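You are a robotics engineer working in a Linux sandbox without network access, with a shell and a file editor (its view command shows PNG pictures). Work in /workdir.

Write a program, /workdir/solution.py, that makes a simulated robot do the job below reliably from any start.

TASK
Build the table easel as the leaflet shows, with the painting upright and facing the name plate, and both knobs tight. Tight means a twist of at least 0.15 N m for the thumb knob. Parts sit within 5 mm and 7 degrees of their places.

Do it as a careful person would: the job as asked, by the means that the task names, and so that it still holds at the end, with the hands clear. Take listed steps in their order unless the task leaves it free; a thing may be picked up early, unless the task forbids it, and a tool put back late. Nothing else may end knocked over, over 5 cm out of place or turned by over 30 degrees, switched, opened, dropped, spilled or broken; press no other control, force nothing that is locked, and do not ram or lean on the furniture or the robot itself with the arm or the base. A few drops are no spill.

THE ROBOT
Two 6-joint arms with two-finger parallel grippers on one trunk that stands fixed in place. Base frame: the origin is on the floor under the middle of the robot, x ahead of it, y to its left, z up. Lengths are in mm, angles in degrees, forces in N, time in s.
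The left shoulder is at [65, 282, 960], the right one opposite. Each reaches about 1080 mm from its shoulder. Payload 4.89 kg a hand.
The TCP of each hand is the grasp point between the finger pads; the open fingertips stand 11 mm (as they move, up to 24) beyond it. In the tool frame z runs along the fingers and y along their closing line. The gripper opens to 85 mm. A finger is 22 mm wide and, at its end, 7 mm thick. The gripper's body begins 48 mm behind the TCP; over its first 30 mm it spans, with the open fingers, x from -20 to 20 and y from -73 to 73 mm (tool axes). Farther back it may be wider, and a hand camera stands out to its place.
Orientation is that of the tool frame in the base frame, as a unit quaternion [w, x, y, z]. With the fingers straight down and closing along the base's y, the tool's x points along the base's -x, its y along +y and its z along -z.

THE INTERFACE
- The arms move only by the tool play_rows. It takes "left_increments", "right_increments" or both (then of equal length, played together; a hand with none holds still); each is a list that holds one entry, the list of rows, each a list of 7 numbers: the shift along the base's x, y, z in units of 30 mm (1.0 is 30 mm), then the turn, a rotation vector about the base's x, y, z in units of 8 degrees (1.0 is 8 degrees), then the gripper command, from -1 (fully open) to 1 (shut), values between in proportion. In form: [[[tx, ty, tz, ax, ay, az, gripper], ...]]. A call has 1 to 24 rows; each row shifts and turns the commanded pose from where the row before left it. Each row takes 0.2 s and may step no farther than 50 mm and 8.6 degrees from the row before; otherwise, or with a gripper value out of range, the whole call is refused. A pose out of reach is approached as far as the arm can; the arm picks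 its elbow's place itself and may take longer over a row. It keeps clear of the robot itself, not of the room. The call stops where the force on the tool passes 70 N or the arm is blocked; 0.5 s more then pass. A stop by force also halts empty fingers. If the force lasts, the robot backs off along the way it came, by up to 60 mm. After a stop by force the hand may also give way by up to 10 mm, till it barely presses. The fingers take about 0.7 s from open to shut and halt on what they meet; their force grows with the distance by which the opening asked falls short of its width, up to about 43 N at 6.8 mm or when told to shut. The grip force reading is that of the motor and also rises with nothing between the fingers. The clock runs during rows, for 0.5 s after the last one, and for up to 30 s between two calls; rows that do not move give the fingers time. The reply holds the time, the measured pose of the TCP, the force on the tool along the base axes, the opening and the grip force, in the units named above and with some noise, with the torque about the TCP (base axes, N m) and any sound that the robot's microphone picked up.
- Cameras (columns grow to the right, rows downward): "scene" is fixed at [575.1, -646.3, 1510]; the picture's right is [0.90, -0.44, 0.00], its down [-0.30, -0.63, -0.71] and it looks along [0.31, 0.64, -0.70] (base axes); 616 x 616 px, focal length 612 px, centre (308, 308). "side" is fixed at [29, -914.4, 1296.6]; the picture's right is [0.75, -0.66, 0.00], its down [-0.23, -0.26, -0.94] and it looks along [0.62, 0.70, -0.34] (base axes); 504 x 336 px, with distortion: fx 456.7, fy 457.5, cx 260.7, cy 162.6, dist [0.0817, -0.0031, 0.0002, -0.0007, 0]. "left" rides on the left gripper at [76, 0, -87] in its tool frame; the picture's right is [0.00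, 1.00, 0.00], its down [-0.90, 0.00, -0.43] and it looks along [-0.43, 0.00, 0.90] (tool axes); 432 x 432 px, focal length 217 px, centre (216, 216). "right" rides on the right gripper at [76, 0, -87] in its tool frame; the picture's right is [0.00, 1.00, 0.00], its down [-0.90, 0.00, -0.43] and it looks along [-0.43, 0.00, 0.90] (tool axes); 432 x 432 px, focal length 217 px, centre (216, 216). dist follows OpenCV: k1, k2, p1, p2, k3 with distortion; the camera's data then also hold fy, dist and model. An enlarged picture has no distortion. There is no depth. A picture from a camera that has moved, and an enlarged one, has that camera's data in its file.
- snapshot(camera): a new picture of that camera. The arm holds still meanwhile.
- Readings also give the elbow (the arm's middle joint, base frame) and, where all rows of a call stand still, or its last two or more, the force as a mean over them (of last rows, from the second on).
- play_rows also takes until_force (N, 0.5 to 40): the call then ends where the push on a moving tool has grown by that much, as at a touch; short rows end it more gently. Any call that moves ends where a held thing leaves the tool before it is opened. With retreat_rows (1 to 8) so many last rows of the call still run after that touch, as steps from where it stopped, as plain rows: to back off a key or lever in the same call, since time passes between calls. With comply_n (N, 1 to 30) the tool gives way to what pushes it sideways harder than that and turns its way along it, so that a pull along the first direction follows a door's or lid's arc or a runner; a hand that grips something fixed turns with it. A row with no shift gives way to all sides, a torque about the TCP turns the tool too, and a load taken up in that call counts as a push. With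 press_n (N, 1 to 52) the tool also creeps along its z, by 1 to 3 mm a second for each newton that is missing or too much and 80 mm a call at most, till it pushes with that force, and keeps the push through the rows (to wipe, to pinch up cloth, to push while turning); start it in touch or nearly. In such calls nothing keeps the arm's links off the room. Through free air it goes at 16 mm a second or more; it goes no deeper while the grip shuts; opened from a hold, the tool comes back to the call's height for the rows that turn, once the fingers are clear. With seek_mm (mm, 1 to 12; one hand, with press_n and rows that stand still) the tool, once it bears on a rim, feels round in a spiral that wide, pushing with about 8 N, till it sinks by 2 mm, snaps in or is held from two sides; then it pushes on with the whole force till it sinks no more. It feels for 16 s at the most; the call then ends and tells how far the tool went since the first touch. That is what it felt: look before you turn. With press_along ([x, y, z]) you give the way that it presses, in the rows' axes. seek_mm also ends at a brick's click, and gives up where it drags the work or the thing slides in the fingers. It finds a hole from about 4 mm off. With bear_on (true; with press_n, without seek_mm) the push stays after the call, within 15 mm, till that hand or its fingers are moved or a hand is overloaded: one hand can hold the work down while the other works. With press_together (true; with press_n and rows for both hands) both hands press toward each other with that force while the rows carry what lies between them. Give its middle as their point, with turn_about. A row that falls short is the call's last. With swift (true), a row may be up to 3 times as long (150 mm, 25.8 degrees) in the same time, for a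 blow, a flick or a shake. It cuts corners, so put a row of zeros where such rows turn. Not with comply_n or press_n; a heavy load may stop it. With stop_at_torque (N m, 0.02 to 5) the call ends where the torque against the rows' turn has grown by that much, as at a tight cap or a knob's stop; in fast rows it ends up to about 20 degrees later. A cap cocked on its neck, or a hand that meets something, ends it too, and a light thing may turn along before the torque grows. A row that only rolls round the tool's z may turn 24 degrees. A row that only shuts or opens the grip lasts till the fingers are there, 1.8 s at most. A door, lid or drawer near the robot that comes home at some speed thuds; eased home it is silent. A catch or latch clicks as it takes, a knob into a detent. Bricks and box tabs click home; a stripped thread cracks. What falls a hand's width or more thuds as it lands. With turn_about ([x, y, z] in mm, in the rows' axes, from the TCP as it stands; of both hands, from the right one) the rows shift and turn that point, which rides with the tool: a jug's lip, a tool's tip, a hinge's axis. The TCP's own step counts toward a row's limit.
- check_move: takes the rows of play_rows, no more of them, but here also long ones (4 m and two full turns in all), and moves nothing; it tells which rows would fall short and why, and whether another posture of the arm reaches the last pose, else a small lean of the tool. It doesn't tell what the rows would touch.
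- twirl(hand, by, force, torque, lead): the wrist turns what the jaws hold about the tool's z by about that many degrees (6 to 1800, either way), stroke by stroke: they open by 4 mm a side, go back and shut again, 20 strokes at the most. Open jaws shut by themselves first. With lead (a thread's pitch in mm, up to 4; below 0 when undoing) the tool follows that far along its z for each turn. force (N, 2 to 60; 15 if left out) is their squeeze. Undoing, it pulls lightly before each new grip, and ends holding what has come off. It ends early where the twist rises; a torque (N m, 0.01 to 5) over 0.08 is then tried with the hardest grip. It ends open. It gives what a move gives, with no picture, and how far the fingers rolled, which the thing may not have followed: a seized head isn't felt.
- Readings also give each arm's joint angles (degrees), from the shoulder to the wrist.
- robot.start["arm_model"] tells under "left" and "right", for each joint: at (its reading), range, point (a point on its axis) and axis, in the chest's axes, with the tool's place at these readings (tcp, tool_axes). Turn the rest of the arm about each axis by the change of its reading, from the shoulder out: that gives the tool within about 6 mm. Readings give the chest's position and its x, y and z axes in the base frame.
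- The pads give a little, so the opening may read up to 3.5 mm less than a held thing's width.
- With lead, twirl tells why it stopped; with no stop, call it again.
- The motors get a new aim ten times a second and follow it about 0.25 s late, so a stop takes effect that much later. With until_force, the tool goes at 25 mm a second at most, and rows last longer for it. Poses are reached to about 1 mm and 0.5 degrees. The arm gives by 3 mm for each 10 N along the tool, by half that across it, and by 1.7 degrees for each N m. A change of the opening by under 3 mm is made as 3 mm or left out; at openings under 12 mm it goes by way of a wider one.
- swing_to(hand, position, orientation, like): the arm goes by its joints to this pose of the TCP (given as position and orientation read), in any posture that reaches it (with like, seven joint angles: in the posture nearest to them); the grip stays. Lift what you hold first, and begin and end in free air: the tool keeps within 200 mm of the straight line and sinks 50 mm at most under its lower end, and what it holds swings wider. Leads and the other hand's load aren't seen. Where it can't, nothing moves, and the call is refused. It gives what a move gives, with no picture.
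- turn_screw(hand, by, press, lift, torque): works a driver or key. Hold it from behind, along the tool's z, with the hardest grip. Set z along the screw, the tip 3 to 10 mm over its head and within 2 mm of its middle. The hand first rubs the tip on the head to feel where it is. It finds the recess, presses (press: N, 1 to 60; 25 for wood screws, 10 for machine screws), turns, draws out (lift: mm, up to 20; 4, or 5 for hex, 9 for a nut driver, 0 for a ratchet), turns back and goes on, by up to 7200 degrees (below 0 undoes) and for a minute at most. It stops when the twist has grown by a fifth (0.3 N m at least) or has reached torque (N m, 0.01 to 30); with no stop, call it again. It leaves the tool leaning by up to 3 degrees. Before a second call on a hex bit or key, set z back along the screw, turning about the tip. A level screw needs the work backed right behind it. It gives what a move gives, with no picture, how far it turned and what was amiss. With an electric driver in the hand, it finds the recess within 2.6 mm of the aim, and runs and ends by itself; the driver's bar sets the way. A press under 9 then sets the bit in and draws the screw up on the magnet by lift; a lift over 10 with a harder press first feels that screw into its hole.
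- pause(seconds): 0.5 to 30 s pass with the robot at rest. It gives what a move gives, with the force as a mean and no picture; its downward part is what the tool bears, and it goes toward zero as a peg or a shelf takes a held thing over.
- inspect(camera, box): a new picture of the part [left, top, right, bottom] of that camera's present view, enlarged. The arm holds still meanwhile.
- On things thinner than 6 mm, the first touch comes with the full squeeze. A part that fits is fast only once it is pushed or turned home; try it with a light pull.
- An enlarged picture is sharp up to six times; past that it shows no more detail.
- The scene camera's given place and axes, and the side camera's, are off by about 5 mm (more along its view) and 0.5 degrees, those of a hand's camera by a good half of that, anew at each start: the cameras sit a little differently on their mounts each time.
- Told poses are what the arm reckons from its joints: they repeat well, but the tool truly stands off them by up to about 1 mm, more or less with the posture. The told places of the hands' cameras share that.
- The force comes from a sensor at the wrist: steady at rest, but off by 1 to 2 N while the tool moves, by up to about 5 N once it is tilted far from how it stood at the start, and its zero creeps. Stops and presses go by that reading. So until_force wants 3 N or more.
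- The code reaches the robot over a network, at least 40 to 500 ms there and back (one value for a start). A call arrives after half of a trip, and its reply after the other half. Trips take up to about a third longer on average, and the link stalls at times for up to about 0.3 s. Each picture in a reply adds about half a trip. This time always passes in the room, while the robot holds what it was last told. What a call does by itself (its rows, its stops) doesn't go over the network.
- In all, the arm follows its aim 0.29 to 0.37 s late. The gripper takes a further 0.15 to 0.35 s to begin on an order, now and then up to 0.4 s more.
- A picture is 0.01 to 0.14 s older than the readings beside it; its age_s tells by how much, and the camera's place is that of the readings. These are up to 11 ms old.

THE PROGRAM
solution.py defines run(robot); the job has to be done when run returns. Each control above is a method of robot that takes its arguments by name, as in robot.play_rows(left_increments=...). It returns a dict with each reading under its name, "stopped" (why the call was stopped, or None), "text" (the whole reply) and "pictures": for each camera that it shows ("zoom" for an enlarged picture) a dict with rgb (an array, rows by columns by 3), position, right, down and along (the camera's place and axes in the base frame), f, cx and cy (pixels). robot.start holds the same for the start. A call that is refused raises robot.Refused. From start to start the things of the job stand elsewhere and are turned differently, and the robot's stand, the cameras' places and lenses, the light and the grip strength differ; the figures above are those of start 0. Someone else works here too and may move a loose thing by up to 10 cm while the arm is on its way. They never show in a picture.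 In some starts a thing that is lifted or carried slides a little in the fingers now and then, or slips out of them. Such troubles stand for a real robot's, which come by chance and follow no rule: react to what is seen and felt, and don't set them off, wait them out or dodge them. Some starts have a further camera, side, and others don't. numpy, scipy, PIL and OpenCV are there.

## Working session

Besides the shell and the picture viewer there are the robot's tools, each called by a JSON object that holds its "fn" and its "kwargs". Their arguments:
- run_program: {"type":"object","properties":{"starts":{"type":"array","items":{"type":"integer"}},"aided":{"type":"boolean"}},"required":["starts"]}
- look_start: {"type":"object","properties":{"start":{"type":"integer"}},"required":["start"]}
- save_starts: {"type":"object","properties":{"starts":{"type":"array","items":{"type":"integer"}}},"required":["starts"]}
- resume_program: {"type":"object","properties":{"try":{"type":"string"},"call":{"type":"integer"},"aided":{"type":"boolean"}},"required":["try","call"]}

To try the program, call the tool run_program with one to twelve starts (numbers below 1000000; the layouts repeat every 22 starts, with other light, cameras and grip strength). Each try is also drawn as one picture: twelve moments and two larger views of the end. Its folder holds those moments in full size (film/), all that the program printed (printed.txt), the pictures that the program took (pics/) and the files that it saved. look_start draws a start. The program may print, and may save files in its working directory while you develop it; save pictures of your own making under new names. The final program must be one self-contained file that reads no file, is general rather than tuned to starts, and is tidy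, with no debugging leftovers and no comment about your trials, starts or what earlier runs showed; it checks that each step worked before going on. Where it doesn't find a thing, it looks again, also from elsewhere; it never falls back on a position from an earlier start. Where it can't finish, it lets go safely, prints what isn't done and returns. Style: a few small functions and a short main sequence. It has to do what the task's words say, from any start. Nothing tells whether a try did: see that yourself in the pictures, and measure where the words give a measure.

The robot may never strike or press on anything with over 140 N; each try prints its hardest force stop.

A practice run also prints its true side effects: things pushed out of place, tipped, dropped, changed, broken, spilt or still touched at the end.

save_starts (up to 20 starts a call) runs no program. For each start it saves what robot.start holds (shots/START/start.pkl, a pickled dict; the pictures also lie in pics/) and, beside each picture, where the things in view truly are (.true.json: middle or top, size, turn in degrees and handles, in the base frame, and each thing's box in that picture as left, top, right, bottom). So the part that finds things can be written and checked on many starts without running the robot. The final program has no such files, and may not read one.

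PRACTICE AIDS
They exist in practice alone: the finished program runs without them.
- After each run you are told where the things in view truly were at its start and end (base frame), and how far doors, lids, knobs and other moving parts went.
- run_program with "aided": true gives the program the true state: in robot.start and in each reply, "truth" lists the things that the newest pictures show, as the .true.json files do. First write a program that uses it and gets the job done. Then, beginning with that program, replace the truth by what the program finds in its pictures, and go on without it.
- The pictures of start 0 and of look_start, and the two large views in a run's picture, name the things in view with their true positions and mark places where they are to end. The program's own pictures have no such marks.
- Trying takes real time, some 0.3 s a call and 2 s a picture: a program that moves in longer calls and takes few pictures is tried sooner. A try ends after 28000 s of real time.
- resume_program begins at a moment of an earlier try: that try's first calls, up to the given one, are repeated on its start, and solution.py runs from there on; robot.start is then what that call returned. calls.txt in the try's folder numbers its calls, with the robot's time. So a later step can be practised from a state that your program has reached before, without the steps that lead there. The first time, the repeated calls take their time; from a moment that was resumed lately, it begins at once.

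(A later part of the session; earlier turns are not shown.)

```bash
cd /workdir/dev; cat a_*.py b_*.py
```

```text
"""Builds the table easel: posts, collars, ledge, painting, clamp bar, rail, knobs, crest, plate.

Poses are 4 x 4 matrices in the base frame (mm, degrees). A part's frame lies in the middle of
its underside, with x along its length and -y toward its front.
"""
from functools import cached_property
from itertools import islice, product

import cv2
import numpy as np
from numpy.linalg import inv, norm
from scipy.ndimage import gaussian_filter1d, maximum_filter1d
from scipy.spatial.transform import Rotation

TABLE = 740.0
X, Y, Z = np.eye(3)


class Trouble(Exception):
    """A step did not work out; lost is a part that is not where it was thought to be."""

    def __init__(self, text, lost=None):
        super().__init__(text)
        self.lost = lost


# ---------------------------------------------------------------- poses

def shift(x=0.0, y=0.0, z=0.0):
    T = np.eye(4)
    T[:3, 3] = x, y, z
    return T


def turn(vector, about=(0, 0, 0)):
    """Rotation by a rotation vector (degrees) about a point."""
    T = np.eye(4)
    T[:3, :3] = Rotation.from_rotvec(vector, degrees=True).as_matrix()
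    T[:3, 3] = about - T[:3, :3] @ about
    return T


def carry(T, points):
    return np.asarray(points, float) @ T[:3, :3].T + T[:3, 3]


def gap(A, B):
    """Shift and rotation vector that lead from pose A to pose B."""
    return B[:3, 3] - A[:3, 3], Rotation.from_matrix(B[:3, :3] @ A[:3, :3].T).as_rotvec(degrees=True)


def line(A, B, step=40.0, angle=7.0):
    """Evenly spaced poses from A (left out) to B."""
    d, r = gap(A, B)
    n = int(max(norm(d) / step, norm(r) / angle)) + 1
    return [shift(*d * k / n) @ turn(r * k / n, A[:3, 3]) @ A for k in range(1, n + 1)]


def heading(T):
    return np.degrees(np.arctan2(T[1, 0], T[0, 0]))


def tool(point, yaw=0.0, lean=0.0):
    """Fingers down at a point; they lean toward the heading yaw, away from the camera."""
    return shift(*point) @ turn(yaw * Z) @ turn((180 - lean) * Y)


def twist(slide=(0, 0, 0), axis=(0, 0, 0), about=(0, 0, 0)):
    """A small motion: a slide (mm) and a turn (degrees) about a point."""
    w = np.radians(axis)
    return np.r_[slide - np.cross(w, about), w]


def flow(motion):
    """The rigid motion that a twist leads to."""
    v, w = motion[:3], motion[3:]
    return shift(*v + np.cross(w, v) / 2 + np.cross(w, np.cross(w, v)) / 6) @ turn(np.degrees(w))


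# ---------------------------------------------------------------- the parts' shapes

def oblong(lx, ly, z, x=0.0, y=0.0):
    return np.array([(x + a * lx / 2, y + b * ly / 2, z) for a, b in ((1, 1), (-1, 1), (-1, -1), (1, -1))])


def circle(r, z, n=12):
    a = (np.arange(n) + 0.5) * 2 * np.pi / n
    return np.c_[r * np.cos(a), r * np.sin(a), np.full(n, z)]


def edge(a, b, face, other, outline=False):
    """Samples along an edge: point, step to the next, normals of both faces, seen only as an outline."""
    n = max(2, round(norm(b - a) / 0.7))
    rest = np.r_[(b - a) / (n + 1), face / norm(face), other / norm(other), outline]
    return [np.r_[a + (b - a) * (k + 1) / (n + 1), rest] for k in range(n)]


def loft(*rings, round_=False):
    """Edges of the convex body that spans these polygons."""
    rings = np.array(rings)
    along = np.roll(rings, -1, 1) - rings
    sides = np.cross(along[:-1], np.diff(rings, axis=0))
    cap = np.cross(along[0, 0], along[0, 1])
    faces = [np.tile(-cap, (rings.shape[1], 1)), *sides, np.tile(cap, (rings.shape[1], 1))]
    out = []
    for i, k in product(range(len(rings)), range(rings.shape[1])):
        out += edge(rings[i, k], rings[i, k] + along[i, k], faces[i][k], faces[i + 1][k])
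        if i:
            out += edge(rings[i - 1, k], rings[i, k], faces[i][k], faces[i][k - 1], round_)
    return out


def block(lx, ly, top, bottom=0.0):
    return loft(oblong(lx, ly, bottom), oblong(lx, ly, top))


def rim(ring, normal=Z):
    return [s for a, b in zip(ring, np.roll(ring, -1, 0)) for s in edge(a, b, normal, normal)]


def bores(ring, depth, places):
    """Rims of holes that go right through, at these places along x."""
    return [s for x in places for s in rim(ring + (x, 0, depth)) + rim(ring + (x, 0, 0), -Z)]


SPAN = 88.0                              # posts to either side of the easel's middle
POST_LINE, SLOT_LINE = 7.0, -37.3        # sockets and name plate slot in the base
SHOULDER = 166.0                         # a post's wood; the stud stands on it
HOLE, MORTISE = oblong(15.4, 15.4, 0), oblong(21.4, 7.4, 0)
DISC = circle(25, 0, n=24)[:, [1, 2, 0]] + (0, 0, 36)
STAMP = [oblong(64 - d, 18.6 - d, -3.1)[:, [0, 2, 1]] + 22 * Z for d in (0, 2.4)]
# Edges of one half of the open gripper that its own camera sees (tool frame).
JAW = np.array([
    [(11, -49.72, -25.5), (11, -49.47, 4.88)], [(11, -44.35, -25.72), (11, -44.37, 4.74)],
    [(11, -48.59, -26.97), (11, -44.59, -26.75)], [(8.56, -50.05, 10.81), (8.56, -44.48, 10.44)],
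    [(-11, -42.97, -25.28), (-11, -42.98, 2.79)], [(4.98, -42.98, 10.74), (-5.01, -42.98, 10.74)],
    [(18.16, -31, -48.18), (18.16, -20.95, -59.94)], [(18.39, -39.55, -56.09), (18.39, -32.43, -64.44)],
    [(11.37, -14.59, -49.74), (11.37, -8.04, -49.75)], [(11.43, -6.96, -49.99), (11.43, -1.05, -51.58)],
    [(7.51, -66.49, -34.04), (7.51, -60.69, -31.85)], [(-10.05, -59.61, -54.09), (-10.05, -61.07, -42.72)]])
EDGES = {
    'base': block(230, 110, 30) + rim(oblong(72, 7.4, 30, 0, SLOT_LINE))
    + rim(oblong(15, 15, 30, SPAN, POST_LINE)) + rim(oblong(15, 15, 30, -SPAN, POST_LINE)),
    'post': loft(oblong(10, 10, 0), oblong(14, 14, 2), oblong(14, 14, SHOULDER - 2.7), oblong(10.4, 10.4, SHOULDER))
    + loft(circle(3, SHOULDER), circle(3, 184.6), circle(2, 186), round_=True),
    'collar': block(27.5, 27.5, 19.75, 0.25) + bores(HOLE, 20, [0]),
    'ledge': block(220, 42, 18) + bores(HOLE, 18, [-SPAN, SPAN]) + rim(oblong(133, 10.6, 18)),
    'painting': block(130, 6, 90),
    'bar': block(220, 28, 16) + bores(HOLE, 16, [-SPAN, SPAN]) + rim(oblong(133, 10.6, 0), -Z),
    'rail': block(220, 26, 12) + bores(circle(4, 0, n=16), 12, [-SPAN, SPAN]) + bores(MORTISE, 12, [0]),
    'knob': loft(circle(13.5, 5.5), circle(13.5, 16), circle(9, 20), round_=True)
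    + loft(circle(7.5, 0), circle(7.5, 5.5), round_=True),
    'crest': block(22, 7, 9) + block(30, 12, 15, 9) + loft(DISC - 6 * Y, DISC + 6 * Y, round_=True),
    'plate': block(70, 6, 34) + [s for ring in STAMP for s in rim(ring, -Y)],
    'post block': block(170, 60, 26),
    'panel block': block(170, 110, 18),
    'leaflet': block(196, 426, 268),
    'fingers': [s for a, b in np.r_[JAW, JAW * (1, -1, 1)] for s in edge(a, b, X, X)],
}
EDGES = {kind: np.array(samples) for kind, samples in EDGES.items()}
OUTLINE = {kind: samples[::13, :3] for kind, samples in EDGES.items()}
SIZE = {kind: np.ptp(samples[:, :3], axis=0) for kind, samples in EDGES.items()}
# Solid boxes of each kind of part: length, width, bottom, top.
SOLIDS = {kind: [(lx, ly, 0, lz)] for kind, (lx, ly, lz) in SIZE.items()}
SOLIDS['fingers'] = []
SOLIDS['leaflet'] = [(196, 426, 0, 90), (132, 426, 90, 180), (68, 426, 180, 268)]
SOLIDS['post'] = [(10, 10, 0, SHOULDER), (14, 14, 2, SHOULDER - 3), (4.2, 4.2, SHOULDER, 184.6)]
SOLIDS['knob'] = [(11, 11, 0, 20), (19, 19, 5.5, 16), (26, 7, 5.5, 16), (7, 26, 5.5, 16)]
SOLIDS['crest'] = [(22, 7, 0, 9), (30, 12, 9, 56), (48, 12, 29, 43), (12, 12, 56, 60)]


class Part:
    def __init__(self, kind, T):
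        self.kind, self.T = kind, T

    def at(self, x=0.0, y=0.0, z=0.0):
        return carry(self.T, (x, y, z))

    def middle(self):
        return self.at(z=SIZE[self.kind][2] / 2)

    def points(self):
        return carry(self.T, OUTLINE[self.kind])


class Solids:
    """The boxes of some parts, for questions of distance and of sight."""

    def __init__(self, parts):
        boxes = [(inv(p.T @ shift(z=(lo + hi) / 2)), (lx / 2, ly / 2, (hi - lo) / 2))
                 for p in parts for lx, ly, lo, hi in SOLIDS[p.kind]]
        self.frames = np.array([b[0] for b in boxes]).reshape(-1, 4, 4)
        self.half = np.array([b[1] for b in boxes]).reshape(-1, 1, 3)

    def local(self, points):
        return points @ self.frames[:, :3, :3].transpose(0, 2, 1) + self.frames[:, None, :3, 3]

    def distance(self, points):
        out = np.abs(self.local(points)) - self.half
        return (norm(np.maximum(out, 0), axis=2) + np.minimum(out.max(2), 0)).min(0, initial=1e3)

    def hide(self, eye, points):
        start, half = self.local(eye[None]), self.half - 0.3
        ray = self.local(points) - start + 1e-9
        a, b = (-half - start) / ray, (half - start) / ray
        enter, leave = np.minimum(a, b).max(2), np.maximum(a, b).min(2)
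        return ((enter < leave) & (enter < 1) & (leave > 0)).any(0)


# ---------------------------------------------------------------- the arm's shape

UPPER, FORE, ASIDE, WRIST, HAND = 425.0, 392.2, 133.3, 100.0, 242.0


def joints(side, T):
    """Swing, upper arm, elbow, wrist pitch, wrist yaw and roll (radians), or None if out of reach."""
    z = T[:3, 2]
    w = T[:3, 3] - HAND * z - (60, side * 420, 960)
    if np.hypot(w[0], w[1]) < 280:
        return None
    swing = np.arctan2(w[1], w[0]) + side * np.arcsin(ASIDE / np.hypot(w[0], w[1]))
    ahead, left = np.array([[np.cos(swing), np.sin(swing), 0], [-np.sin(swing), np.cos(swing), 0]])
    link = np.array([-z[2] * left[1], z[2] * left[0], z[0] * left[1] - z[1] * left[0]])
    link /= norm(link) + 1e-9
    r, h = (w - WRIST * link) @ ahead, w[2] - WRIST * link[2]
    bend = (r * r + h * h - UPPER ** 2 - FORE ** 2) / (2 * UPPER * FORE)
    pitch = np.arctan2(link[2], link @ ahead)
    roll = np.arctan2(T[:3, 1] @ link, -T[:3, 0] @ link)
    if not -0.8 < bend < 0.985 or abs(roll) > 2.95 or abs(z @ left) > 0.88 or not -1.0 < pitch < 1.5:
        return None
    elbow = np.arccos(bend)
    upper = np.arctan2(r, h) - np.arctan2(FORE * np.sin(elbow), UPPER + FORE * bend)
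    return np.array([swing, upper, elbow, pitch, np.arcsin(z @ left), roll])


def links(side, q):
    """Tool pose and the balls (x, y, z, radius) of forearm and wrist at these joint angles."""
    swing, upper, elbow, pitch, yaw, roll = q
    ahead, left = np.array([[np.cos(swing), np.sin(swing), 0], [-np.sin(swing), np.cos(swing), 0]])
    knee = (60, side * 420, 960) + UPPER * (np.sin(upper) * ahead + np.cos(upper) * Z)
    end = knee + FORE * (np.sin(upper + elbow) * ahead + np.cos(upper + elbow) * Z)
    link = np.cos(pitch) * ahead + np.sin(pitch) * Z
    z = np.cos(yaw) * (np.sin(pitch) * ahead - np.cos(pitch) * Z) + np.sin(yaw) * left
    across = np.cos(yaw) * left - np.sin(yaw) * (np.sin(pitch) * ahead - np.cos(pitch) * Z)
    first = end - side * ASIDE * left
    T = shift(*first + WRIST * link + HAND * z)
    T[:3, :3] = np.c_[np.sin(roll) * across - np.cos(roll) * link, np.cos(roll) * across + np.sin(roll) * link, z]
    balls = np.r_[np.linspace(knee, end, 9), np.linspace(end + side * 30 * left, first, 5),
                  np.linspace(first - 30 * link, first + WRIST * link, 4), [first + WRIST * link - 30 * z]]
    return T, np.c_[balls, np.full(len(balls), 52.0)]


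def fingertip(opening):
    """How far the fingertips stand beyond the TCP."""
    return np.sqrt(57.0 ** 2 - (opening / 2 - 5) ** 2) - 32.0


def gripper(opening):
    """Balls (x, y, z, radius) of the gripper in the tool frame."""
    tip, y = fingertip(opening), opening / 2
    finger = [(x, y + 3.5, tip - 3.5 - 7 * k, 3.6) for x in (-7.5, 0, 7.5) for k in range(5)]
    finger += [(x, y + dy, tip - dz, r) for x in (-6, 6)
               for dy, dz, r in ((8, 27, 7), (12, 40, 9), (22, 50, 11))]
    finger += [(x, dy, z, 13) for x in (-7, 7) for dy, z in
               ((10, -61), (28, -61), (44 + y * 0.38, tip - 66), (48 + y * 0.28, -75), (46 + y * 0.3, -92))]
    finger += [(x, y + 10 + k * (6 - y), tip - 42 - k * (14 + tip), 9) for x in (-10, 10) for k in (0, 0.3, 0.6)]
    body = [(0, 0, -85, 27), (0, 0, -112, 39)] + [(0, 0, z, 43) for z in (-140, -170, -200)]
    body += [(x, dy, z, 13) for dy in (-7, 7) for x, z in ((-45, -102), (-45, -120), (50, -125))]
    body += [(x, dy, z, 12) for dy in (-9, 9) for x, z in ((80, -97), (73, -107), (87, -109), (80, -118))]
    return np.r_[finger, np.array(finger) * (1, -1, 1, 1), body]


# ---------------------------------------------------------------- fitting parts to pictures

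class View:
    """A picture, its camera's pose, and the balls of the robot that may hide things in it."""

    def __init__(self, picture, eye, balls):
        self.rgb, self.eye, self.balls = picture['rgb'], eye, balls
        self.f, self.centre = picture['f'], np.array([picture['cx'], picture['cy']]) - 0.5

    @cached_property
    def image(self):
        return 16 * np.sqrt(self.rgb.astype(np.float32) + 8)

    def project(self, points):
        p = carry(inv(self.eye), points)
        return self.centre + self.f * p[..., :2] / np.maximum(p[..., 2:], 1)

    def sample(self, pixels):
        u, v = np.clip(pixels, -9, 9999).astype(np.float32).reshape(len(pixels), -1, 2).transpose(2, 0, 1)
        values = cv2.remap(self.image, u, v, cv2.INTER_LINEAR, borderMode=cv2.BORDER_REPLICATE)
        return values.reshape(*pixels.shape[:-1], 3)

    def shows(self, points, border=5):
        """Which points lie in the picture and not behind the robot."""
        pixels = self.project(points)
        inside = ((pixels > border) & (pixels < np.array(self.rgb.shape[1::-1]) - border)).all(1)
        rays, balls = points[inside] - self.eye[:3, 3], self.balls[:, :3] - self.eye[:3, 3]
        along = np.clip(rays @ balls.T, 0, (rays ** 2).sum(1, keepdims=True)) / norm(rays, axis=1, keepdims=True)
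        miss = (balls ** 2).sum(1) - 2 * along * (rays @ balls.T) / norm(rays, axis=1, keepdims=True) + along ** 2
        inside[inside] = (miss > (self.balls[:, 3] + 1) ** 2).all(1)
        return inside


def visible_edges(part, view, others):
    """Points, some 2 pixels apart, and directions of those edges of a part that the view shows."""
    samples, eye = EDGES[part.kind], view.eye[:3, 3]
    sight = carry(inv(part.T), eye) - samples[:, :3]
    one, two = ((samples[:, k:k + 3] * sight).sum(1) / norm(sight, axis=1) for k in (6, 9))
    samples = samples[(one * two < 0) | ((np.minimum(one, two) > 0.2) & (samples[:, 12] == 0))]
    points, directions = carry(part.T, samples[:, :3]), samples[:, 3:6] @ part.T[:3, :3].T
    run = np.cumsum(np.minimum(norm(view.project(points + directions) - view.project(points), axis=1), 2))
    seen = np.diff(run // 2, prepend=0) > 0
    seen[seen] = view.shows(points[seen])
    seen[seen] = ~Solids([part, *others]).hide(eye, points[seen])
    return points[seen], directions[seen]


def edge_profiles(part, views, others, reach, most=800):
    """For visible edge points: pixels moved per unit twist, and the contrast across the edge."""
    gains, profiles = [np.zeros((0, 6))], [np.zeros((0, 2 * reach + 1))]
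    edges = [visible_edges(part, view, others) for view in views]
    every = sum(len(points) for points, _ in edges) // most + 1
    for view, (points, directions) in zip(views, edges):
        points, directions = points[::every], directions[::every]
        if not len(points):
            continue
        pixels = view.project(points)
        along = view.project(points + directions) - pixels
        along /= norm(along, axis=1, keepdims=True) + 1e-9
        across = along[:, ::-1] * (1, -1)
        gain = np.stack([((view.project(points + 0.01 * e) - pixels) * across).sum(1) for e in (X, Y, Z)], 1) * 100
        grid = (pixels[:, None, None] + np.arange(-reach - 3, reach + 4)[:, None, None] * across[:, None, None]
                + np.arange(-2, 3)[:, None] * along[:, None, None])
        contrast = norm(gaussian_filter1d(view.sample(grid).mean(2), 1.0, axis=1, order=1), axis=2)[:, 3:-3]
        gains.append(np.c_[gain, np.cross(points, gain)])
        profiles.append(contrast)
    return np.vstack(gains), np.vstack(profiles)


def edge_offsets(profiles, width):
    """Where the nearest clear edge lies in each profile (pixels), and how much it is trusted."""
    reach, rows = profiles.shape[1] // 2, np.arange(len(profiles))
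    middle = profiles[:, 1:-1]
    peaks = middle * (middle >= profiles[:, :-2]) * (middle > profiles[:, 2:])
    best = (peaks * np.exp(-0.5 * (np.arange(1 - reach, reach) / width) ** 2)).argmax(1)
    a, b, c = (profiles[rows, best + k] for k in range(3))
    offsets = best + 1 - reach + np.clip(0.5 * (c - a) / (2 * b - a - c + 1e-6), -0.5, 0.5)
    clear = peaks[rows, best] ** 2 / (peaks[rows, best] ** 2 + 3.0 ** 2)
    return offsets, clear / (1 + (offsets / (0.6 * width)) ** 2) ** 2


def say(gains):
    """Each edge point's share in telling the freedoms apart: a few end points may outweigh a long side."""
    share = (gains @ inv(gains.T @ gains + 30 * np.eye(gains.shape[1])) * gains).sum(1)
    share = np.minimum(share, 15 * share.mean()) + 0.25 * share.mean()
    return share / share.sum()


def best_steps(part, views, others, freedoms):
    """Distinct moves within the freedoms, best first, that lay the most edge points on contrast."""
    gains = edge_profiles(part, views, others, 1)[0] @ freedoms.T
    if len(gains) < 8:
        return
    reach = int(min(150, np.abs(gains).sum(1).max())) + 4
    chosen = np.searchsorted(np.cumsum(say(gains)), np.arange(0.5, 250) / 250)
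    gains, profiles = gains[chosen], edge_profiles(part, views, others, reach)[1][chosen]
    spans, pitch = np.percentile(np.abs(gains), 90, axis=0), 1.5
    while np.prod(2 * (spans // pitch) + 1) > 12000:
        pitch *= 1.1
    slack = int(pitch * 0.5)
    support = maximum_filter1d(profiles / (profiles + 6.0), 2 * slack + 1, axis=1)
    support = gaussian_filter1d(support, 0.5 + slack / 2, axis=1)
    axes = [np.arange(-n, n + 1) / max(n, 1) for n in spans // pitch]
    grid = np.stack(np.meshgrid(*axes), -1).reshape(-1, len(axes))
    columns = np.clip(np.rint(grid @ gains.T).astype(int) + reach, 0, 2 * reach)
    score = support[np.arange(len(gains)), columns].mean(1) * (1 - 0.02 * (grid ** 2).sum(1))
    while score.max() > 0:
        best = score.argmax()
        yield grid[best]
        score[np.percentile(np.abs(columns - columns[best]), 85, axis=1) < 1.5 * pitch + 2] = 0


def match(part, views, others, freedoms=None):
    """The share of a part's visible edges that the views show where they should be."""
    gains, profiles = edge_profiles(part, views, others, 9)
    if len(gains) < 8:
        return 0.0
    offsets, trust = edge_offsets(profiles, 1.5)
    return np.average((trust > 0.12) / (1 + (offsets / 1.3) ** 6), weights=None if freedoms is None else say(gains @ freedoms.T))


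def fit(part, views, others, freedoms, tries=4, noise=2.0):
    """Moves a part onto its edges in the views, and gives its match there.

    freedoms are twists, each as large as its doubt; noise is the doubt of an edge point in pixels.
    """
    freedoms, best = np.array(freedoms), (0.0, 0.0, part.T)
    for moved in islice(best_steps(part, views, others, freedoms), tries):
        guess = Part(part.kind, flow(moved @ freedoms) @ part.T)
        moved = moved + 0.3 * next(best_steps(guess, views, others, 0.3 * freedoms), 0)
        for width in (4.0, 3.0, 2.0, 2.0, 1.5):
            guess.T = flow(moved @ freedoms) @ part.T
            gains, profiles = edge_profiles(guess, views, others, 9)
            offsets, trust = edge_offsets(profiles, width)
            gains = gains @ freedoms.T
            weighted = gains.T * trust / noise ** 2
            moved += np.linalg.solve(weighted @ gains + np.eye(len(moved)), weighted @ offsets - moved)
        guess.T = flow(moved @ freedoms) @ part.T
        quality = match(guess, views, others, freedoms)
        best = max(best, (quality - 0.003 * moved @ moved, quality, guess.T), key=lambda option: option[0])
        if quality > 0.97:
            break
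    _, quality, part.T = best
    return quality


def lying(part, mm=8.0, degrees=5.0, loose=0.3):
    """Freedoms of a part that rests on something level; loose is the doubt of height and tilt."""
    foot = part.at()
    return [twist(mm * X), twist(mm * Y), twist(axis=degrees * Z, about=part.middle()), twist(loose * Z),
            twist(axis=loose * X, about=foot), twist(axis=loose * Y, about=foot)]


def true_lens(picture, mount):
    """Where a hand's camera truly sits in the tool frame, from how it sees the open fingers."""
    view, fingers = View(picture, mount, np.zeros((0, 4))), Part('fingers', np.eye(4))
    fit(fingers, [view], [], [twist(mm) for mm in (7 * X, 5 * Y, 9 * Z)])
    freedoms = [twist(2 * e) for e in (X, Y, Z)] + [twist(axis=0.25 * e, about=mount[:3, 3]) for e in (X, Y, Z)]
    quality = fit(fingers, [view], [], freedoms, noise=0.5)
    return inv(fingers.T) @ mount if quality > 0.7 else None
```

```bash
cd /workdir/dev; cat c_*.py d_*.py e_*.py
```

```text
# ---------------------------------------------------------------- the hands

def camera_pose(picture):
    T = shift(*picture['position'])
    T[:3, :3] = Rotation.from_matrix(np.c_[picture['right'], picture['down'], picture['along']]).as_matrix()
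    return T


class Hand:
    """One arm with its gripper and camera."""

    def __init__(self, cell, name, side):
        self.cell, self.name, self.side = cell, name, side
        self.aim = self.pose()                                  # the commanded pose
        self.opening, self.asked = 85.0, 85.0
        self.held = self.hold = None                            # a part, and its pose in the tool frame
        self.source = None                                      # where the held part came from
        self.picture = cell.robot.start['pictures'][name]
        self.mount = inv(self.aim) @ camera_pose(self.picture)  # the camera as told
        self.lens = self.mount                                  # the camera as calibrated
        self.home = tool((440, side * 400, 1060))

    def reading(self, what):
        return self.cell.readings[f'{self.name}_{what}']

    def pose(self):
        T = shift(*self.reading('position'))
        T[:3, :3] = Rotation.from_quat(np.roll(self.reading('orientation'), -1)).as_matrix()
        return T

    def balls(self, T=None, opening=None):
        """The balls of gripper, wrist and forearm with the tool at T; None if out of reach."""
        q = joints(self.side, self.aim if T is None else T)
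        if q is None and T is not None:
            return None
        balls = gripper(self.opening if opening is None else opening)
        balls[:, :3] = carry(self.aim if T is None else T, balls[:, :3])
        return balls if q is None else np.r_[balls, links(self.side, q)[1]]

    def occluders(self, T):
        """The gripper's balls that stand before its own camera."""
        balls = gripper(self.opening)
        balls = balls[norm(balls[:, :3] - self.lens[:3, 3], axis=1) > 45]
        return np.c_[carry(T, balls[:, :3]), balls[:, 3]]

    def room(self, T, solids, opening=None, load=None):
        """The least distance of the arm at T, and of its load (tool frame), from the solids."""
        balls = self.balls(T, opening)
        if balls is None:
            return -1e3
        if load is not None:
            balls = np.r_[balls, np.c_[carry(T, load), np.zeros(len(load))]]
        return (np.minimum(solids.distance(balls[:, :3]), balls[:, 2] - TABLE + 4) - balls[:, 3]).min()

    def note(self, reply):
        self.cell.readings.update(reply)
        if self.held:
            self.held.T = self.pose() @ self.hold
        return reply['stopped']

    def follow(self, poses, rest=0, **options):
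        """Plays rows through these poses and tells why they stopped early, if they did."""
        poses = list(poses) + [poses[-1] if poses else self.aim] * rest
        for i in range(0, len(poses), 24):
            path = [self.aim] + poses[i:i + 24]
            rows = [[*(d / 30).tolist(), *(r / 8).tolist(), 1 - self.asked / 42.5]
                    for d, r in map(gap, path, path[1:])]
            stopped = self.note(self.cell.robot.play_rows(**{f'{self.name}_increments': [rows]}, **options))
            self.aim = self.pose() if stopped else path[-1]
            if stopped and "row's line" in stopped:
                way = path[-1][:3, 3] - path[0][:3, 3]
                self.aim = shift(*way * (way @ (self.aim - path[0])[:3, 3]) / (way @ way)) @ path[0]
            if self.held and ('left the tool' in (stopped or '') or self.reading('opening') < self.opening - 3.5):
                part, self.held = self.held, None
                raise Trouble(f'the {part.kind} slipped out of the fingers', part)
            if stopped:
                return stopped
        return None

    def move(self, T, step=40.0, rest=0):
        """Goes straight to T."""
        self.glide(line(self.aim, T, step), rest)

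    def glide(self, poses, rest=0):
        stopped = self.follow(poses, rest)
        if stopped:
            raise Trouble(f'the {self.name} hand {stopped}')

    def open(self, opening):
        self.asked = float(np.clip(opening, 0, 85))
        self.follow([self.aim])
        self.opening = float(np.clip(self.reading('opening'), 0, 85))

    def raised(self, T, height):
        """Joint angles for T lifted by this much, and drawn in as far as the reach demands."""
        inward = (60, self.side * 420, T[2, 3]) - T[:3, 3]
        for pull in range(0, 260, 20):
            q = joints(self.side, shift(*height * Z + pull * inward / norm(inward)) @ T)
            if q is not None:
                return q
        raise Trouble(f'the {self.name} hand cannot reach there')

    def route(self, goal):
        """Poses that lead to the goal, over the lowest height that clears everything."""
        solids = self.cell.solids(but=[self.held])
        load = carry(self.hold, OUTLINE[self.held.kind]) if self.held else None
        ends = [self.room(T, solids, load=load) for T in (self.aim, goal)]
        best = (-1e9, None)
        for height in (0, 830, 880, 930, 980, 1030, 1080, 1130, 1180):
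            stops = [self.raised(T, max(0, h - T[2, 3])) for T, h in
                     ((self.aim, 0), (self.aim, height), (goal, height), (goal, 0))]
            path = []
            for a, b in zip(stops, stops[1:]):
                n = int(np.abs((b - a) * (1000, 900, 600, 400, 400, 200)).sum() / 22) + 1
                path += [links(self.side, a + (b - a) * k / n)[0] for k in range(1, n + 1)]
            spare = min(self.room(T, solids, load=load) - min(25, *(end - 2 + 0.25 * norm((T - E)[:3, 3])
                        for end, E in zip(ends, (self.aim, goal)))) for T in path)
            best = max(best, (spare, path), key=lambda option: option[0])
            if spare >= 0:
                break
        rows = [self.aim]
        for T, following in zip(best[1], best[1][1:]):
            d, r = gap(rows[-1], following)
            if norm(d) > 44 or norm(r) > 8:
                rows += line(rows[-1], T, 46, 8.3)
        return rows[1:] + line(rows[-1], goal, 46, 8.3)

    def travel(self, goal, rest=0):
        """Goes to the goal through free air, with the other hand at home."""
        for other in self.cell.hands:
            if other is not self and goal is not self.home and norm((other.aim - other.home)[:3, 3]) > 5:
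                other.travel(other.home)
        self.glide(self.route(goal), rest)
        d, r = gap(self.aim, self.pose())
        if rest and (norm(d) > 1.5 or norm(r) > 0.6):
            self.aim = self.pose()
            self.move(goal, rest=rest)

    def look(self, points=None, margin=0.0):
        """A picture from the hand's camera, enlarged to these points if any are given."""
        box = window(self.picture, self.aim @ self.lens, points, margin)
        picture = self.cell.robot.inspect(camera=self.name, box=box)['pictures']['zoom']
        T = camera_pose(picture) @ inv(self.mount)
        view = View(picture, T @ self.lens, self.occluders(T))
        view.tool = T
        return view


def window(picture, eye, points, margin):
    """The square of a camera's picture that holds these points and a margin (mm) around them."""
    size = picture['rgb'].shape[0]
    if points is None:
        return [0, 0, size, size]
    p = carry(inv(eye), points)
    pixels = np.clip((picture['cx'], picture['cy']) + picture['f'] * p[:, :2] / np.maximum(p[:, 2:], 1), 0, size)
    side = int(np.clip(np.ptp(pixels, axis=0).max() + 2 * margin * picture['f'] / p[:, 2].mean(), size / 5, size))
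    left, top = np.clip((pixels.min(0) + pixels.max(0) - side) / 2, 0, size - side).astype(int).tolist()
    return [left, top, left + side, top + side]


class Cell:
    """The robot and what it knows of the table."""

    def __init__(self, robot):
        self.robot, self.readings = robot, dict(robot.start)
        self.parts, self.seated, self.table = {}, [], None
        self.hands = [Hand(self, 'left', 1), Hand(self, 'right', -1)]

    def others(self, *but):
        return [part for part in self.parts.values() if part not in but]

    def solids(self, but=()):
        return Solids(self.others(*but))

    def look(self, points=None, margin=0.0):
        """A picture from the scene camera, enlarged to these points if any are given."""
        start = self.robot.start['pictures']['scene']
        box = window(start, camera_pose(start), points, margin)
        picture = self.robot.inspect(camera='scene', box=box)['pictures']['zoom']
        return View(picture, camera_pose(picture), np.vstack([hand.balls() for hand in self.hands]))


# ---------------------------------------------------------------- planning

SOCKET = 6.0                             # the sockets' floor above the table
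# The leaflet's steps in order: each part's seat in the base's frame.
SEATS = {
    'post 1': (SPAN, POST_LINE, SOCKET), 'post 2': (-SPAN, POST_LINE, SOCKET),
    'collar 1': (SPAN, POST_LINE, 30), 'collar 2': (-SPAN, POST_LINE, 30),
    'ledge': (0, POST_LINE, 50),
    'painting': (0, POST_LINE, 56),
    'bar': (0, POST_LINE, 137),
    'rail': (0, POST_LINE, SOCKET + SHOULDER),
    'knob 1': (SPAN, POST_LINE, SOCKET + SHOULDER + 12), 'knob 2': (-SPAN, POST_LINE, SOCKET + SHOULDER + 12),
    'crest': (0, POST_LINE, SOCKET + SHOULDER + 3),
    'plate': (0, SLOT_LINE, 20),
}
# Heights above the table at which a part's underside is clear of everything that it goes onto.
ENTRY = {'post': 30, 'painting': 68, 'crest': SOCKET + SHOULDER + 12, 'plate': 30}
ENTRY.update(dict.fromkeys(('collar', 'ledge', 'bar', 'rail', 'knob'), SOCKET + 186))
# Turns about z under which a part looks the same.
ALIKE = {'post': (0, 90, 180, 270), 'collar': (0, 90, 180, 270), 'knob': range(0, 360, 30),
         'ledge': (0, 180), 'bar': (0, 180), 'rail': (0, 180), 'crest': (0, 180)}
FLAT = ('collar', 'knob', 'ledge', 'bar', 'rail')
LIFT = 30.0


class Grip:
    """Where the tool stands in a part's frame, the width that it holds, and how awkward that is."""

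    def __init__(self, point, yaw, lean, width, depth=None, floor=2.5, cost=0.0):
        s, c = abs(np.sin(np.radians(lean))), np.cos(np.radians(lean))
        if depth is None:                # as deep as the floor allows
            depth = (point[2] - floor - 11 * s) / c
        self.T = tool(point, yaw, lean) @ shift(z=depth - fingertip(width))
        self.lean, self.width, self.open = lean, width, min(width + 18, 85)
        self.cost = cost + abs(lean) / 10


def bar_grips(width, height):
    return [Grip((x, 0, height / 2), yaw, lean, width, cost=abs(x) / 20)
            for x in (0, -20, 20, -45, 45) for yaw in (0, 180) for lean in (0, 15, 30, -15, -30)]


def hole_grips(kind, y, hole):
    """Grips for dragging: a corner of one finger in a square hole, the other finger outside."""
    half, grips = SIZE[kind] / 2, []
    for end, lean in product((1, -1), (25, 35, 42)):
        s, c = np.sin(np.radians(lean)), np.cos(np.radians(lean))
        for out, wall in ((end * X, half[0] - SPAN), (Y, half[1] - y), (-Y, half[1] + y)):
            width = wall - hole / 2
            for ahead in (np.cross(out, Z), np.cross(Z, out)):
                corner = ((end * SPAN, y, 2 * half[2] + 1.2 - hole * s * c) + out * (wall - width / 2)
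                          + ahead * hole * (s * s - 0.5))
                yaw = np.degrees(np.arctan2(ahead[1], ahead[0]))
                grips.append(Grip(corner + 11 * (c * ahead + s * Z), yaw, lean, width, 0, cost=40 / width))
                grips[-1].open = width + 8
    return grips


GRIPS = {
    'post': [Grip((0, 0, SHOULDER - 18), yaw, lean, 14, 14) for yaw in ALIKE['post'] for lean in (0, 15, 30, 40)],
    'collar': [Grip((0, 0, 12), yaw, lean, 28) for yaw in ALIKE['collar'] for lean in (0, 20, 35, 42, -35, -42)],
    'knob': [Grip((0, 0, 11), yaw, lean, 26, floor=4 - abs(lean) / 25) for yaw in ALIKE['knob'] for lean in (0, 20, 38, -35)],
    'ledge': bar_grips(42, 18), 'bar': bar_grips(28, 16), 'rail': bar_grips(26, 12),
    'painting': [Grip((x, 0, 77), yaw, lean, 6, 13, cost=abs(x) / 20)
                 for x in (0, -30, 30) for yaw in (0, 180) for lean in (0, 15, 30)],
    'crest': [Grip((0, 0, 42), yaw, lean, 12, 12) for yaw in (0, 180) for lean in (0, 15, 30, 40)]
    + [Grip((0, 0, 36), yaw, lean, 50, 10, cost=6) for yaw in (90, 270) for lean in (0, 25)],
    'plate': [Grip((0, 0, 25), 90, lean, 70, floor=13) for lean in (15, 22, 30, 40)]
    + [Grip((0, 0, 25), 270, -36, 70, floor=13)],
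}
DRAGS = {'base': hole_grips('base', POST_LINE, 15), 'ledge': hole_grips('ledge', 0, 15.4),
         'bar': hole_grips('bar', 0, 15.4)}


def strain(hand, poses, solids, opening):
    """How awkward these tool poses are for the arm; infinite if out of reach or in collision."""
    angles = [joints(hand.side, T) for T in poses]
    if any(q is None for q in angles):
        return np.inf
    room = min(hand.room(T, solids, opening) for T in poses)
    elbow, roll = np.degrees(min(q[2] for q in angles)), np.degrees(max(abs(q[5]) for q in angles))
    return np.inf if room < 2 else max(0, 35 - elbow) / 5 + (roll / 110) ** 3 + max(0, 6 - room)


def plan_carry(cell, part, goal, rise, before, after, seating=True):
    """The best (cost, hand, grip, goal) to lift a part from among 'before' and lower it among 'after'.

    Without 'before', only the setting down is planned.
    """
    best = (np.inf, None, None, None)
    for grip, hand in product(GRIPS[part.kind], cell.hands):
        if grip.cost >= best[0] or (seating and part.kind == 'knob' and grip.lean):
            continue
        cost = grip.cost
        if before:
            cost += strain(hand, [shift(z=z) @ part.T @ grip.T for z in (0, LIFT)], before, grip.open)
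        for yaw in ALIKE.get(part.kind, (0,)) if seating and before else (0,):
            if cost < best[0]:
                end = goal @ turn(yaw * Z)
                poses = [shift(z=z) @ end @ grip.T for z in np.linspace(0, rise, int(rise / 35) + 2)]
                total = cost + strain(hand, poses, after, min(grip.width + 8, 85))
                best = min(best, (total, hand, grip, end), key=lambda option: option[0])
    return best


def plan_seating(cell, name, site, away=(), source=None):
    """plan_carry for a step, with the easel built up to it on this site and some parts away."""
    part, done = cell.parts[name], list(SEATS)[:list(SEATS).index(name)]
    built = [Part('base', site)] + [Part(cell.parts[n].kind, site @ shift(*SEATS[n])) for n in done]
    solids = Solids(built + cell.others(part, *away, *(cell.parts[n] for n in done + ['base'])))
    rise = ENTRY[part.kind] - SEATS[name][2] + 22
    source = source or (None if part in away else part)
    return plan_carry(cell, source or part, site @ shift(*SEATS[name]), rise, source and solids, solids)


def plan_drag(cell, part, goal, away=()):
    """The best (cost, hand, grip) to drag a part to the goal by one of its holes."""
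    path, solids = [part.T] + line(part.T, goal, 30, 10), cell.solids(but=[part, *away])
    path += [shift(z=15) @ part.T, shift(z=15) @ goal]
    options = [(grip.cost + strain(hand, [T @ grip.T for T in path], solids, grip.open), hand, grip)
               for grip, hand in product(DRAGS[part.kind], cell.hands)]
    return min([(np.inf, None, None)] + options, key=lambda option: option[0])


def sweep(part, goal):
    return Solids([Part(part.kind, T) for T in [part.T] + line(part.T, goal, 20, 8)])


def on_table(cell, kind, T, margin):
    corners = carry(T, oblong(*SIZE[kind][:2], 0))[:, :2]
    return ((corners > cell.table[0] + margin) & (corners < cell.table[1] - margin)).all()


def choose_site(cell):
    """Where both arms can work on the base, and the parts that have to make way for it."""
    base, options = cell.parts['base'], []
    others = cell.others(base)
    outlines = [part.points() for part in others]
    spots = [shift(x, y, TABLE) @ turn((heading(base.T) + yaw) * Z)
             for x, y, yaw in product(range(660, 841, 20), range(-160, 161, 20), range(-90, 91, 15))]
    for site in [base.T] + spots:
        posts = carry(site, [SEATS['post 1'], SEATS['post 2']])
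        left, right = (norm(posts[:, :2] - (60, y), axis=1) for y in (420, -420))
        stretch = max(left.mean(), right.mean(), np.minimum(left, right).max())
        if stretch > 870 or not on_table(cell, 'base', site, 8):
            continue
        swept = sweep(base, site)
        tower = Solids([Part('rail', site @ shift(y=POST_LINE))])
        away = [part for part, outline in zip(others, outlines) if swept.distance(outline).min() < 10
                or (part.kind in FLAT and tower.distance(part.at()[None])[0] < 70)]
        if all(part.kind in FLAT for part in away):
            d, r = gap(base.T, site)
            cost = 10 * len(away) + norm(d) / 50 + norm(r) / 30 + max(0, max(stretch, right.max()) - 830) / 8
            options.append((cost, site, away))
    best, tried = (np.inf, None, None), 0
    for cost, site, away in sorted(options, key=lambda option: option[0]):
        if site is not base.T:
            cost += plan_drag(cell, base, site, away)[0]
        for name in ('plate', 'knob 1', 'knob 2', 'painting', 'crest', *list(SEATS)[:5], 'bar', 'rail'):
            if cost < best[0]:
                step = plan_seating(cell, name, site, away)[0]
                if np.isinf(step) and cell.parts[name].kind in FLAT:
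                    step = 10 + plan_seating(cell, name, site, [*away, cell.parts[name]])[0]
                cost += step * 0.5
        best = min(best, (cost, site, away), key=lambda option: option[0])
        tried += np.isfinite(best[0])
        if tried >= 12:
            break
    if best[1] is None:
        raise Trouble('there is no place for the base within reach of both arms')
    return best[1:]


def free_spots(cell, name, site):
    """Places on the table, nearest first, that are out of the way and from which the part can be seated."""
    part, base = cell.parts[name], cell.parts['base']
    taken, swept = cell.solids(but=[part]), sweep(base, site)
    outline = OUTLINE[part.kind]
    yaws = range(0, 360, 30) if part.kind != 'knob' else (heading(part.T),)
    spots = [(np.hypot(x - part.T[0, 3], y - part.T[1, 3]) + abs((yaw - heading(part.T) + 180) % 360 - 180) / 2, x, y, yaw)
             for x, y, yaw in product(range(600, 921, 25), range(-650, 651, 25), yaws)]
    for _, x, y, yaw in sorted(spots):
        T = shift(x, y, TABLE) @ turn(yaw * Z)
        if np.hypot(x - 60, abs(y) - 420) < 880 and on_table(cell, part.kind, T, 25):
            points = carry(T, outline)
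            if min(taken.distance(points).min(), swept.distance(points).min()) > 24:
                if plan_seating(cell, name, site, source=Part(part.kind, T))[0] < 9:
                    yield T


def plan_relocation(cell, name, site):
    """The (spot, hand, grip) to carry a flat part to a free spot; without a hand if it has to be dragged."""
    part, solids = cell.parts[name], cell.solids(but=[cell.parts[name]])
    outlines = np.vstack([other.points() for other in cell.others(part)])
    for spot in islice(free_spots(cell, name, site), 150):
        _, hand, grip, _ = plan_carry(cell, part, spot, LIFT, solids, solids, seating=False)
        if hand or (part.kind in DRAGS and sweep(part, spot).distance(outlines).min() > 8
                    and plan_drag(cell, part, spot)[1]):
            return spot, hand, grip
    return None, None, None


# ---------------------------------------------------------------- finding the parts

PITCH = 2.5
GRID = np.stack(np.meshgrid(np.arange(530, 1180, PITCH), np.arange(-700, 700, PITCH), indexing='ij'), -1)
# Colours against the table's wood, as logarithms: red over green, blue over green, green.
COLOURS = {'base': (0.06, 0.12, -0.31), 'ledge': (-0.81, 0.34, 0.22), 'bar': (0.24, -0.14, 0.1),
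           'rail': (0.02, 0.17, -0.19), 'collar': (-0.05, -0.39, 0.37), 'knob': (0.6, 0.17, -0.39),
           'post block': (0.04, -0.02, 0.25), 'panel block': (0.02, 0.0, 0.3)}
# Where parts stand in their blocks.
RACKS = {'post block': {'post 1': (55, 0, 6), 'post 2': (-55, 0, 6), 'crest': (0, 0, 17)},
         'panel block': {'painting': (0, 35, 6), 'plate': (0, -35, 8)}}


class Overhead:
    """The table as seen from straight above, put together from several views."""

    def __init__(self, views):
        self.views, self.weights, self.tints = views, [], []
        coarse = np.dstack([GRID[::4, ::4], np.full(GRID[::4, ::4].shape[:2], TABLE + 15)])
        for view in views:
            shown = view.shows(coarse.reshape(-1, 3)).reshape(coarse.shape[:2]).astype(np.uint8)
            weight = cv2.erode(shown, None) * (400 / norm(coarse - view.eye[:3, 3], axis=2)) ** 4
            self.weights.append(cv2.resize(weight.astype(np.float32), GRID.shape[1::-1])[..., None])
            wood = (shown > 0) & (abs(coarse[..., :2] - (800, 0.7 * view.eye[1, 3])) < (160, 250)).all(2)
            self.tints.append(np.median(view.sample(view.project(coarse[wood])), axis=0))

    def photo(self, height):
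        """The colours, in the terms of COLOURS, of what lies at this height."""
        points = np.dstack([GRID, np.full(GRID.shape[:2], TABLE + height)])
        logs = sum(2 * np.log(view.sample(view.project(points)) / tint) * weight
                   for view, weight, tint in zip(self.views, self.weights, self.tints)) / (sum(self.weights) + 1e-4)
        return logs @ np.float32([[1, 0, 0], [-1, -1, 1], [0, 1, 0]])


def mean_at(image, offsets):
    """For each cell of the grid, the image's mean at these offsets (mm) from it."""
    steps, (rows, columns) = np.rint(offsets[:, :2] / PITCH).astype(int) + 100, image.shape
    padded = np.pad(image, 100)
    return sum(padded[i:i + rows, j:j + columns] for i, j in steps) / len(steps)


def peaks(score, yaws, count):
    """Poses on the table with the highest scores, well apart; score maps a turn to a grid of them."""
    scores = np.array([score(turn(yaw * Z)) for yaw in yaws])
    best = scores.max(0)
    for _ in range(count):
        i, j = np.unravel_index(best.argmax(), best.shape)
        yield best[i, j], shift(*GRID[i, j], TABLE) @ turn(yaws[scores[:, i, j].argmax()] * Z)
        best[norm(GRID - GRID[i, j], axis=2) < 15] = 0


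def candidates(overhead, kind):
    """Poses at which a part's colour fills the outline of its top and ends there."""
    lx, ly, lz = SIZE[kind]
    photo, colour = overhead.photo(lz), np.float32(COLOURS[kind])
    spread = np.float32((0.08, 0.08, 0.25)) + 0.3 * abs(colour) * (1, 1, 0)
    likeness = cv2.GaussianBlur(np.exp(-0.5 * (((photo - colour) / spread) ** 2).sum(2)), None, 0.7)
    along = np.linspace(0.2, 0.8, 3)[:, None] if lx < 50 else np.linspace(0.06, 0.94, 12)[:, None]
    inner, outer = ([a + along * (b - a) for a, b in zip(ring, np.roll(ring, -1, 0))]
                    for ring in (oblong(lx + d, ly + d, 0) for d in (-10 if kind == 'knob' else -7, 7)))

    def score(R):
        steps = [mean_at(likeness, carry(R, a)) - mean_at(likeness, carry(R, b)) for a, b in zip(inner, outer)]
        return np.prod(np.maximum(steps, 0.03), axis=0) ** 0.25

    return peaks(score, {'knob': (0,), 'collar': range(0, 90, 10)}.get(kind, range(0, 180, 3)), 18 if kind in RACKS else 4)


def find_leaflet(overhead):
    """The standing leaflet, known by the white of its foot."""
    photo = overhead.photo(0)
    white = ((photo[..., 1] > 0.15) & (photo[..., 2] > 0.15)).astype(np.float32)
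    foot = np.array([(-90, y, 0) for y in np.linspace(-200, 200, 21)])
    before = np.r_[foot - 16 * X, [(-85, y, 0) for y in (-240, -225, 225, 240)]]
    score, T = next(peaks(lambda R: mean_at(white, carry(R, foot + 96 * X)) - mean_at(white, carry(R, before + 96 * X)),
                          range(-30, 31, 3), 1))
    return Part('leaflet', T @ shift(x=96)) if score > 0.4 else None


def table_extent(overhead, parts):
    """The table's two corners (x, y): from the parts outward, as far as wood is seen."""
    bare = (overhead.photo(0)[..., 1] > 0.1) | (sum(overhead.weights)[..., 0] < 1e-3)
    points = np.vstack([part.points() for part in parts if part.kind != 'leaflet'])
    xs, ys, low, high = GRID[:, 0, 0], GRID[0, :, 1], points.min(0), points.max(0)
    rows, columns = xs[bare[:, abs(ys) < 400].mean(1) > 0.7], ys[bare[abs(xs - 800) < 150].mean(0) > 0.7]
    return np.array([(rows[rows < low[0]].max(initial=xs[0]), columns[columns < low[1]].max(initial=ys[0])),
                     (max(high[0], 1000), columns[columns > high[1]].min(initial=ys[-1]))])


def kind_of(name):
    return name.rstrip(' 12')


def best_group(overhead, name, riders, others, last):
    """The likeliest part of this name with the riders that stand on it, or nothing."""
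    kind, views, taken, best = kind_of(name), overhead.views, Solids(others), (0, {})
    guesses = list(candidates(overhead, kind)) + ([(0.3, last.T)] if last and name not in SEATS else [])
    for (score, T), yaw in product(guesses, (0, 180) if name not in SEATS else (0,)):
        part = Part(kind, T @ turn(yaw * Z))
        if score < 0.12 or taken.distance(part.points()).min() < -5 or taken.distance(part.middle()[None])[0] < 3:
            continue
        group = {n: Part(kind_of(n), part.T @ shift(*at)) for n, at in riders.items()}
        quality = fit(part, views, others + list(group.values()), lying(part, 5, 4 if SIZE[kind][0] > 50 else 15, 1), 1)
        group = {name: part} | {n: Part(kind_of(n), part.T @ shift(*at)) for n, at in riders.items()}
        borne = [match(group[n], views, others + [p for p in group.values() if p is not group[n]]) for n in riders]
        merit = (quality + np.mean(borne or quality)) / 2
        if merit > 0.6:
            best = max(best, (merit + score / 2, group), key=lambda option: option[0])
    return best[1]


def identify(cell, overhead):
    """Finds all parts anew, and gives the names of those that it misses."""
    leaflet, missing = find_leaflet(overhead), []
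    found = {'leaflet': leaflet} if leaflet else {}
    for name in ('base', 'ledge', 'bar', 'rail', *RACKS, 'collar 1', 'collar 2', 'knob 1', 'knob 2'):
        if name not in cell.seated:
            riders = {n: at for n, at in RACKS.get(name, SEATS if name == 'base' else {}).items()
                      if (n in cell.seated) == (name == 'base')}
            group = best_group(overhead, name, riders, list(found.values()), cell.parts.get(name))
            missing += [] if group else [name]
            found.update(group)
    cell.parts.update(found)
    return missing
```

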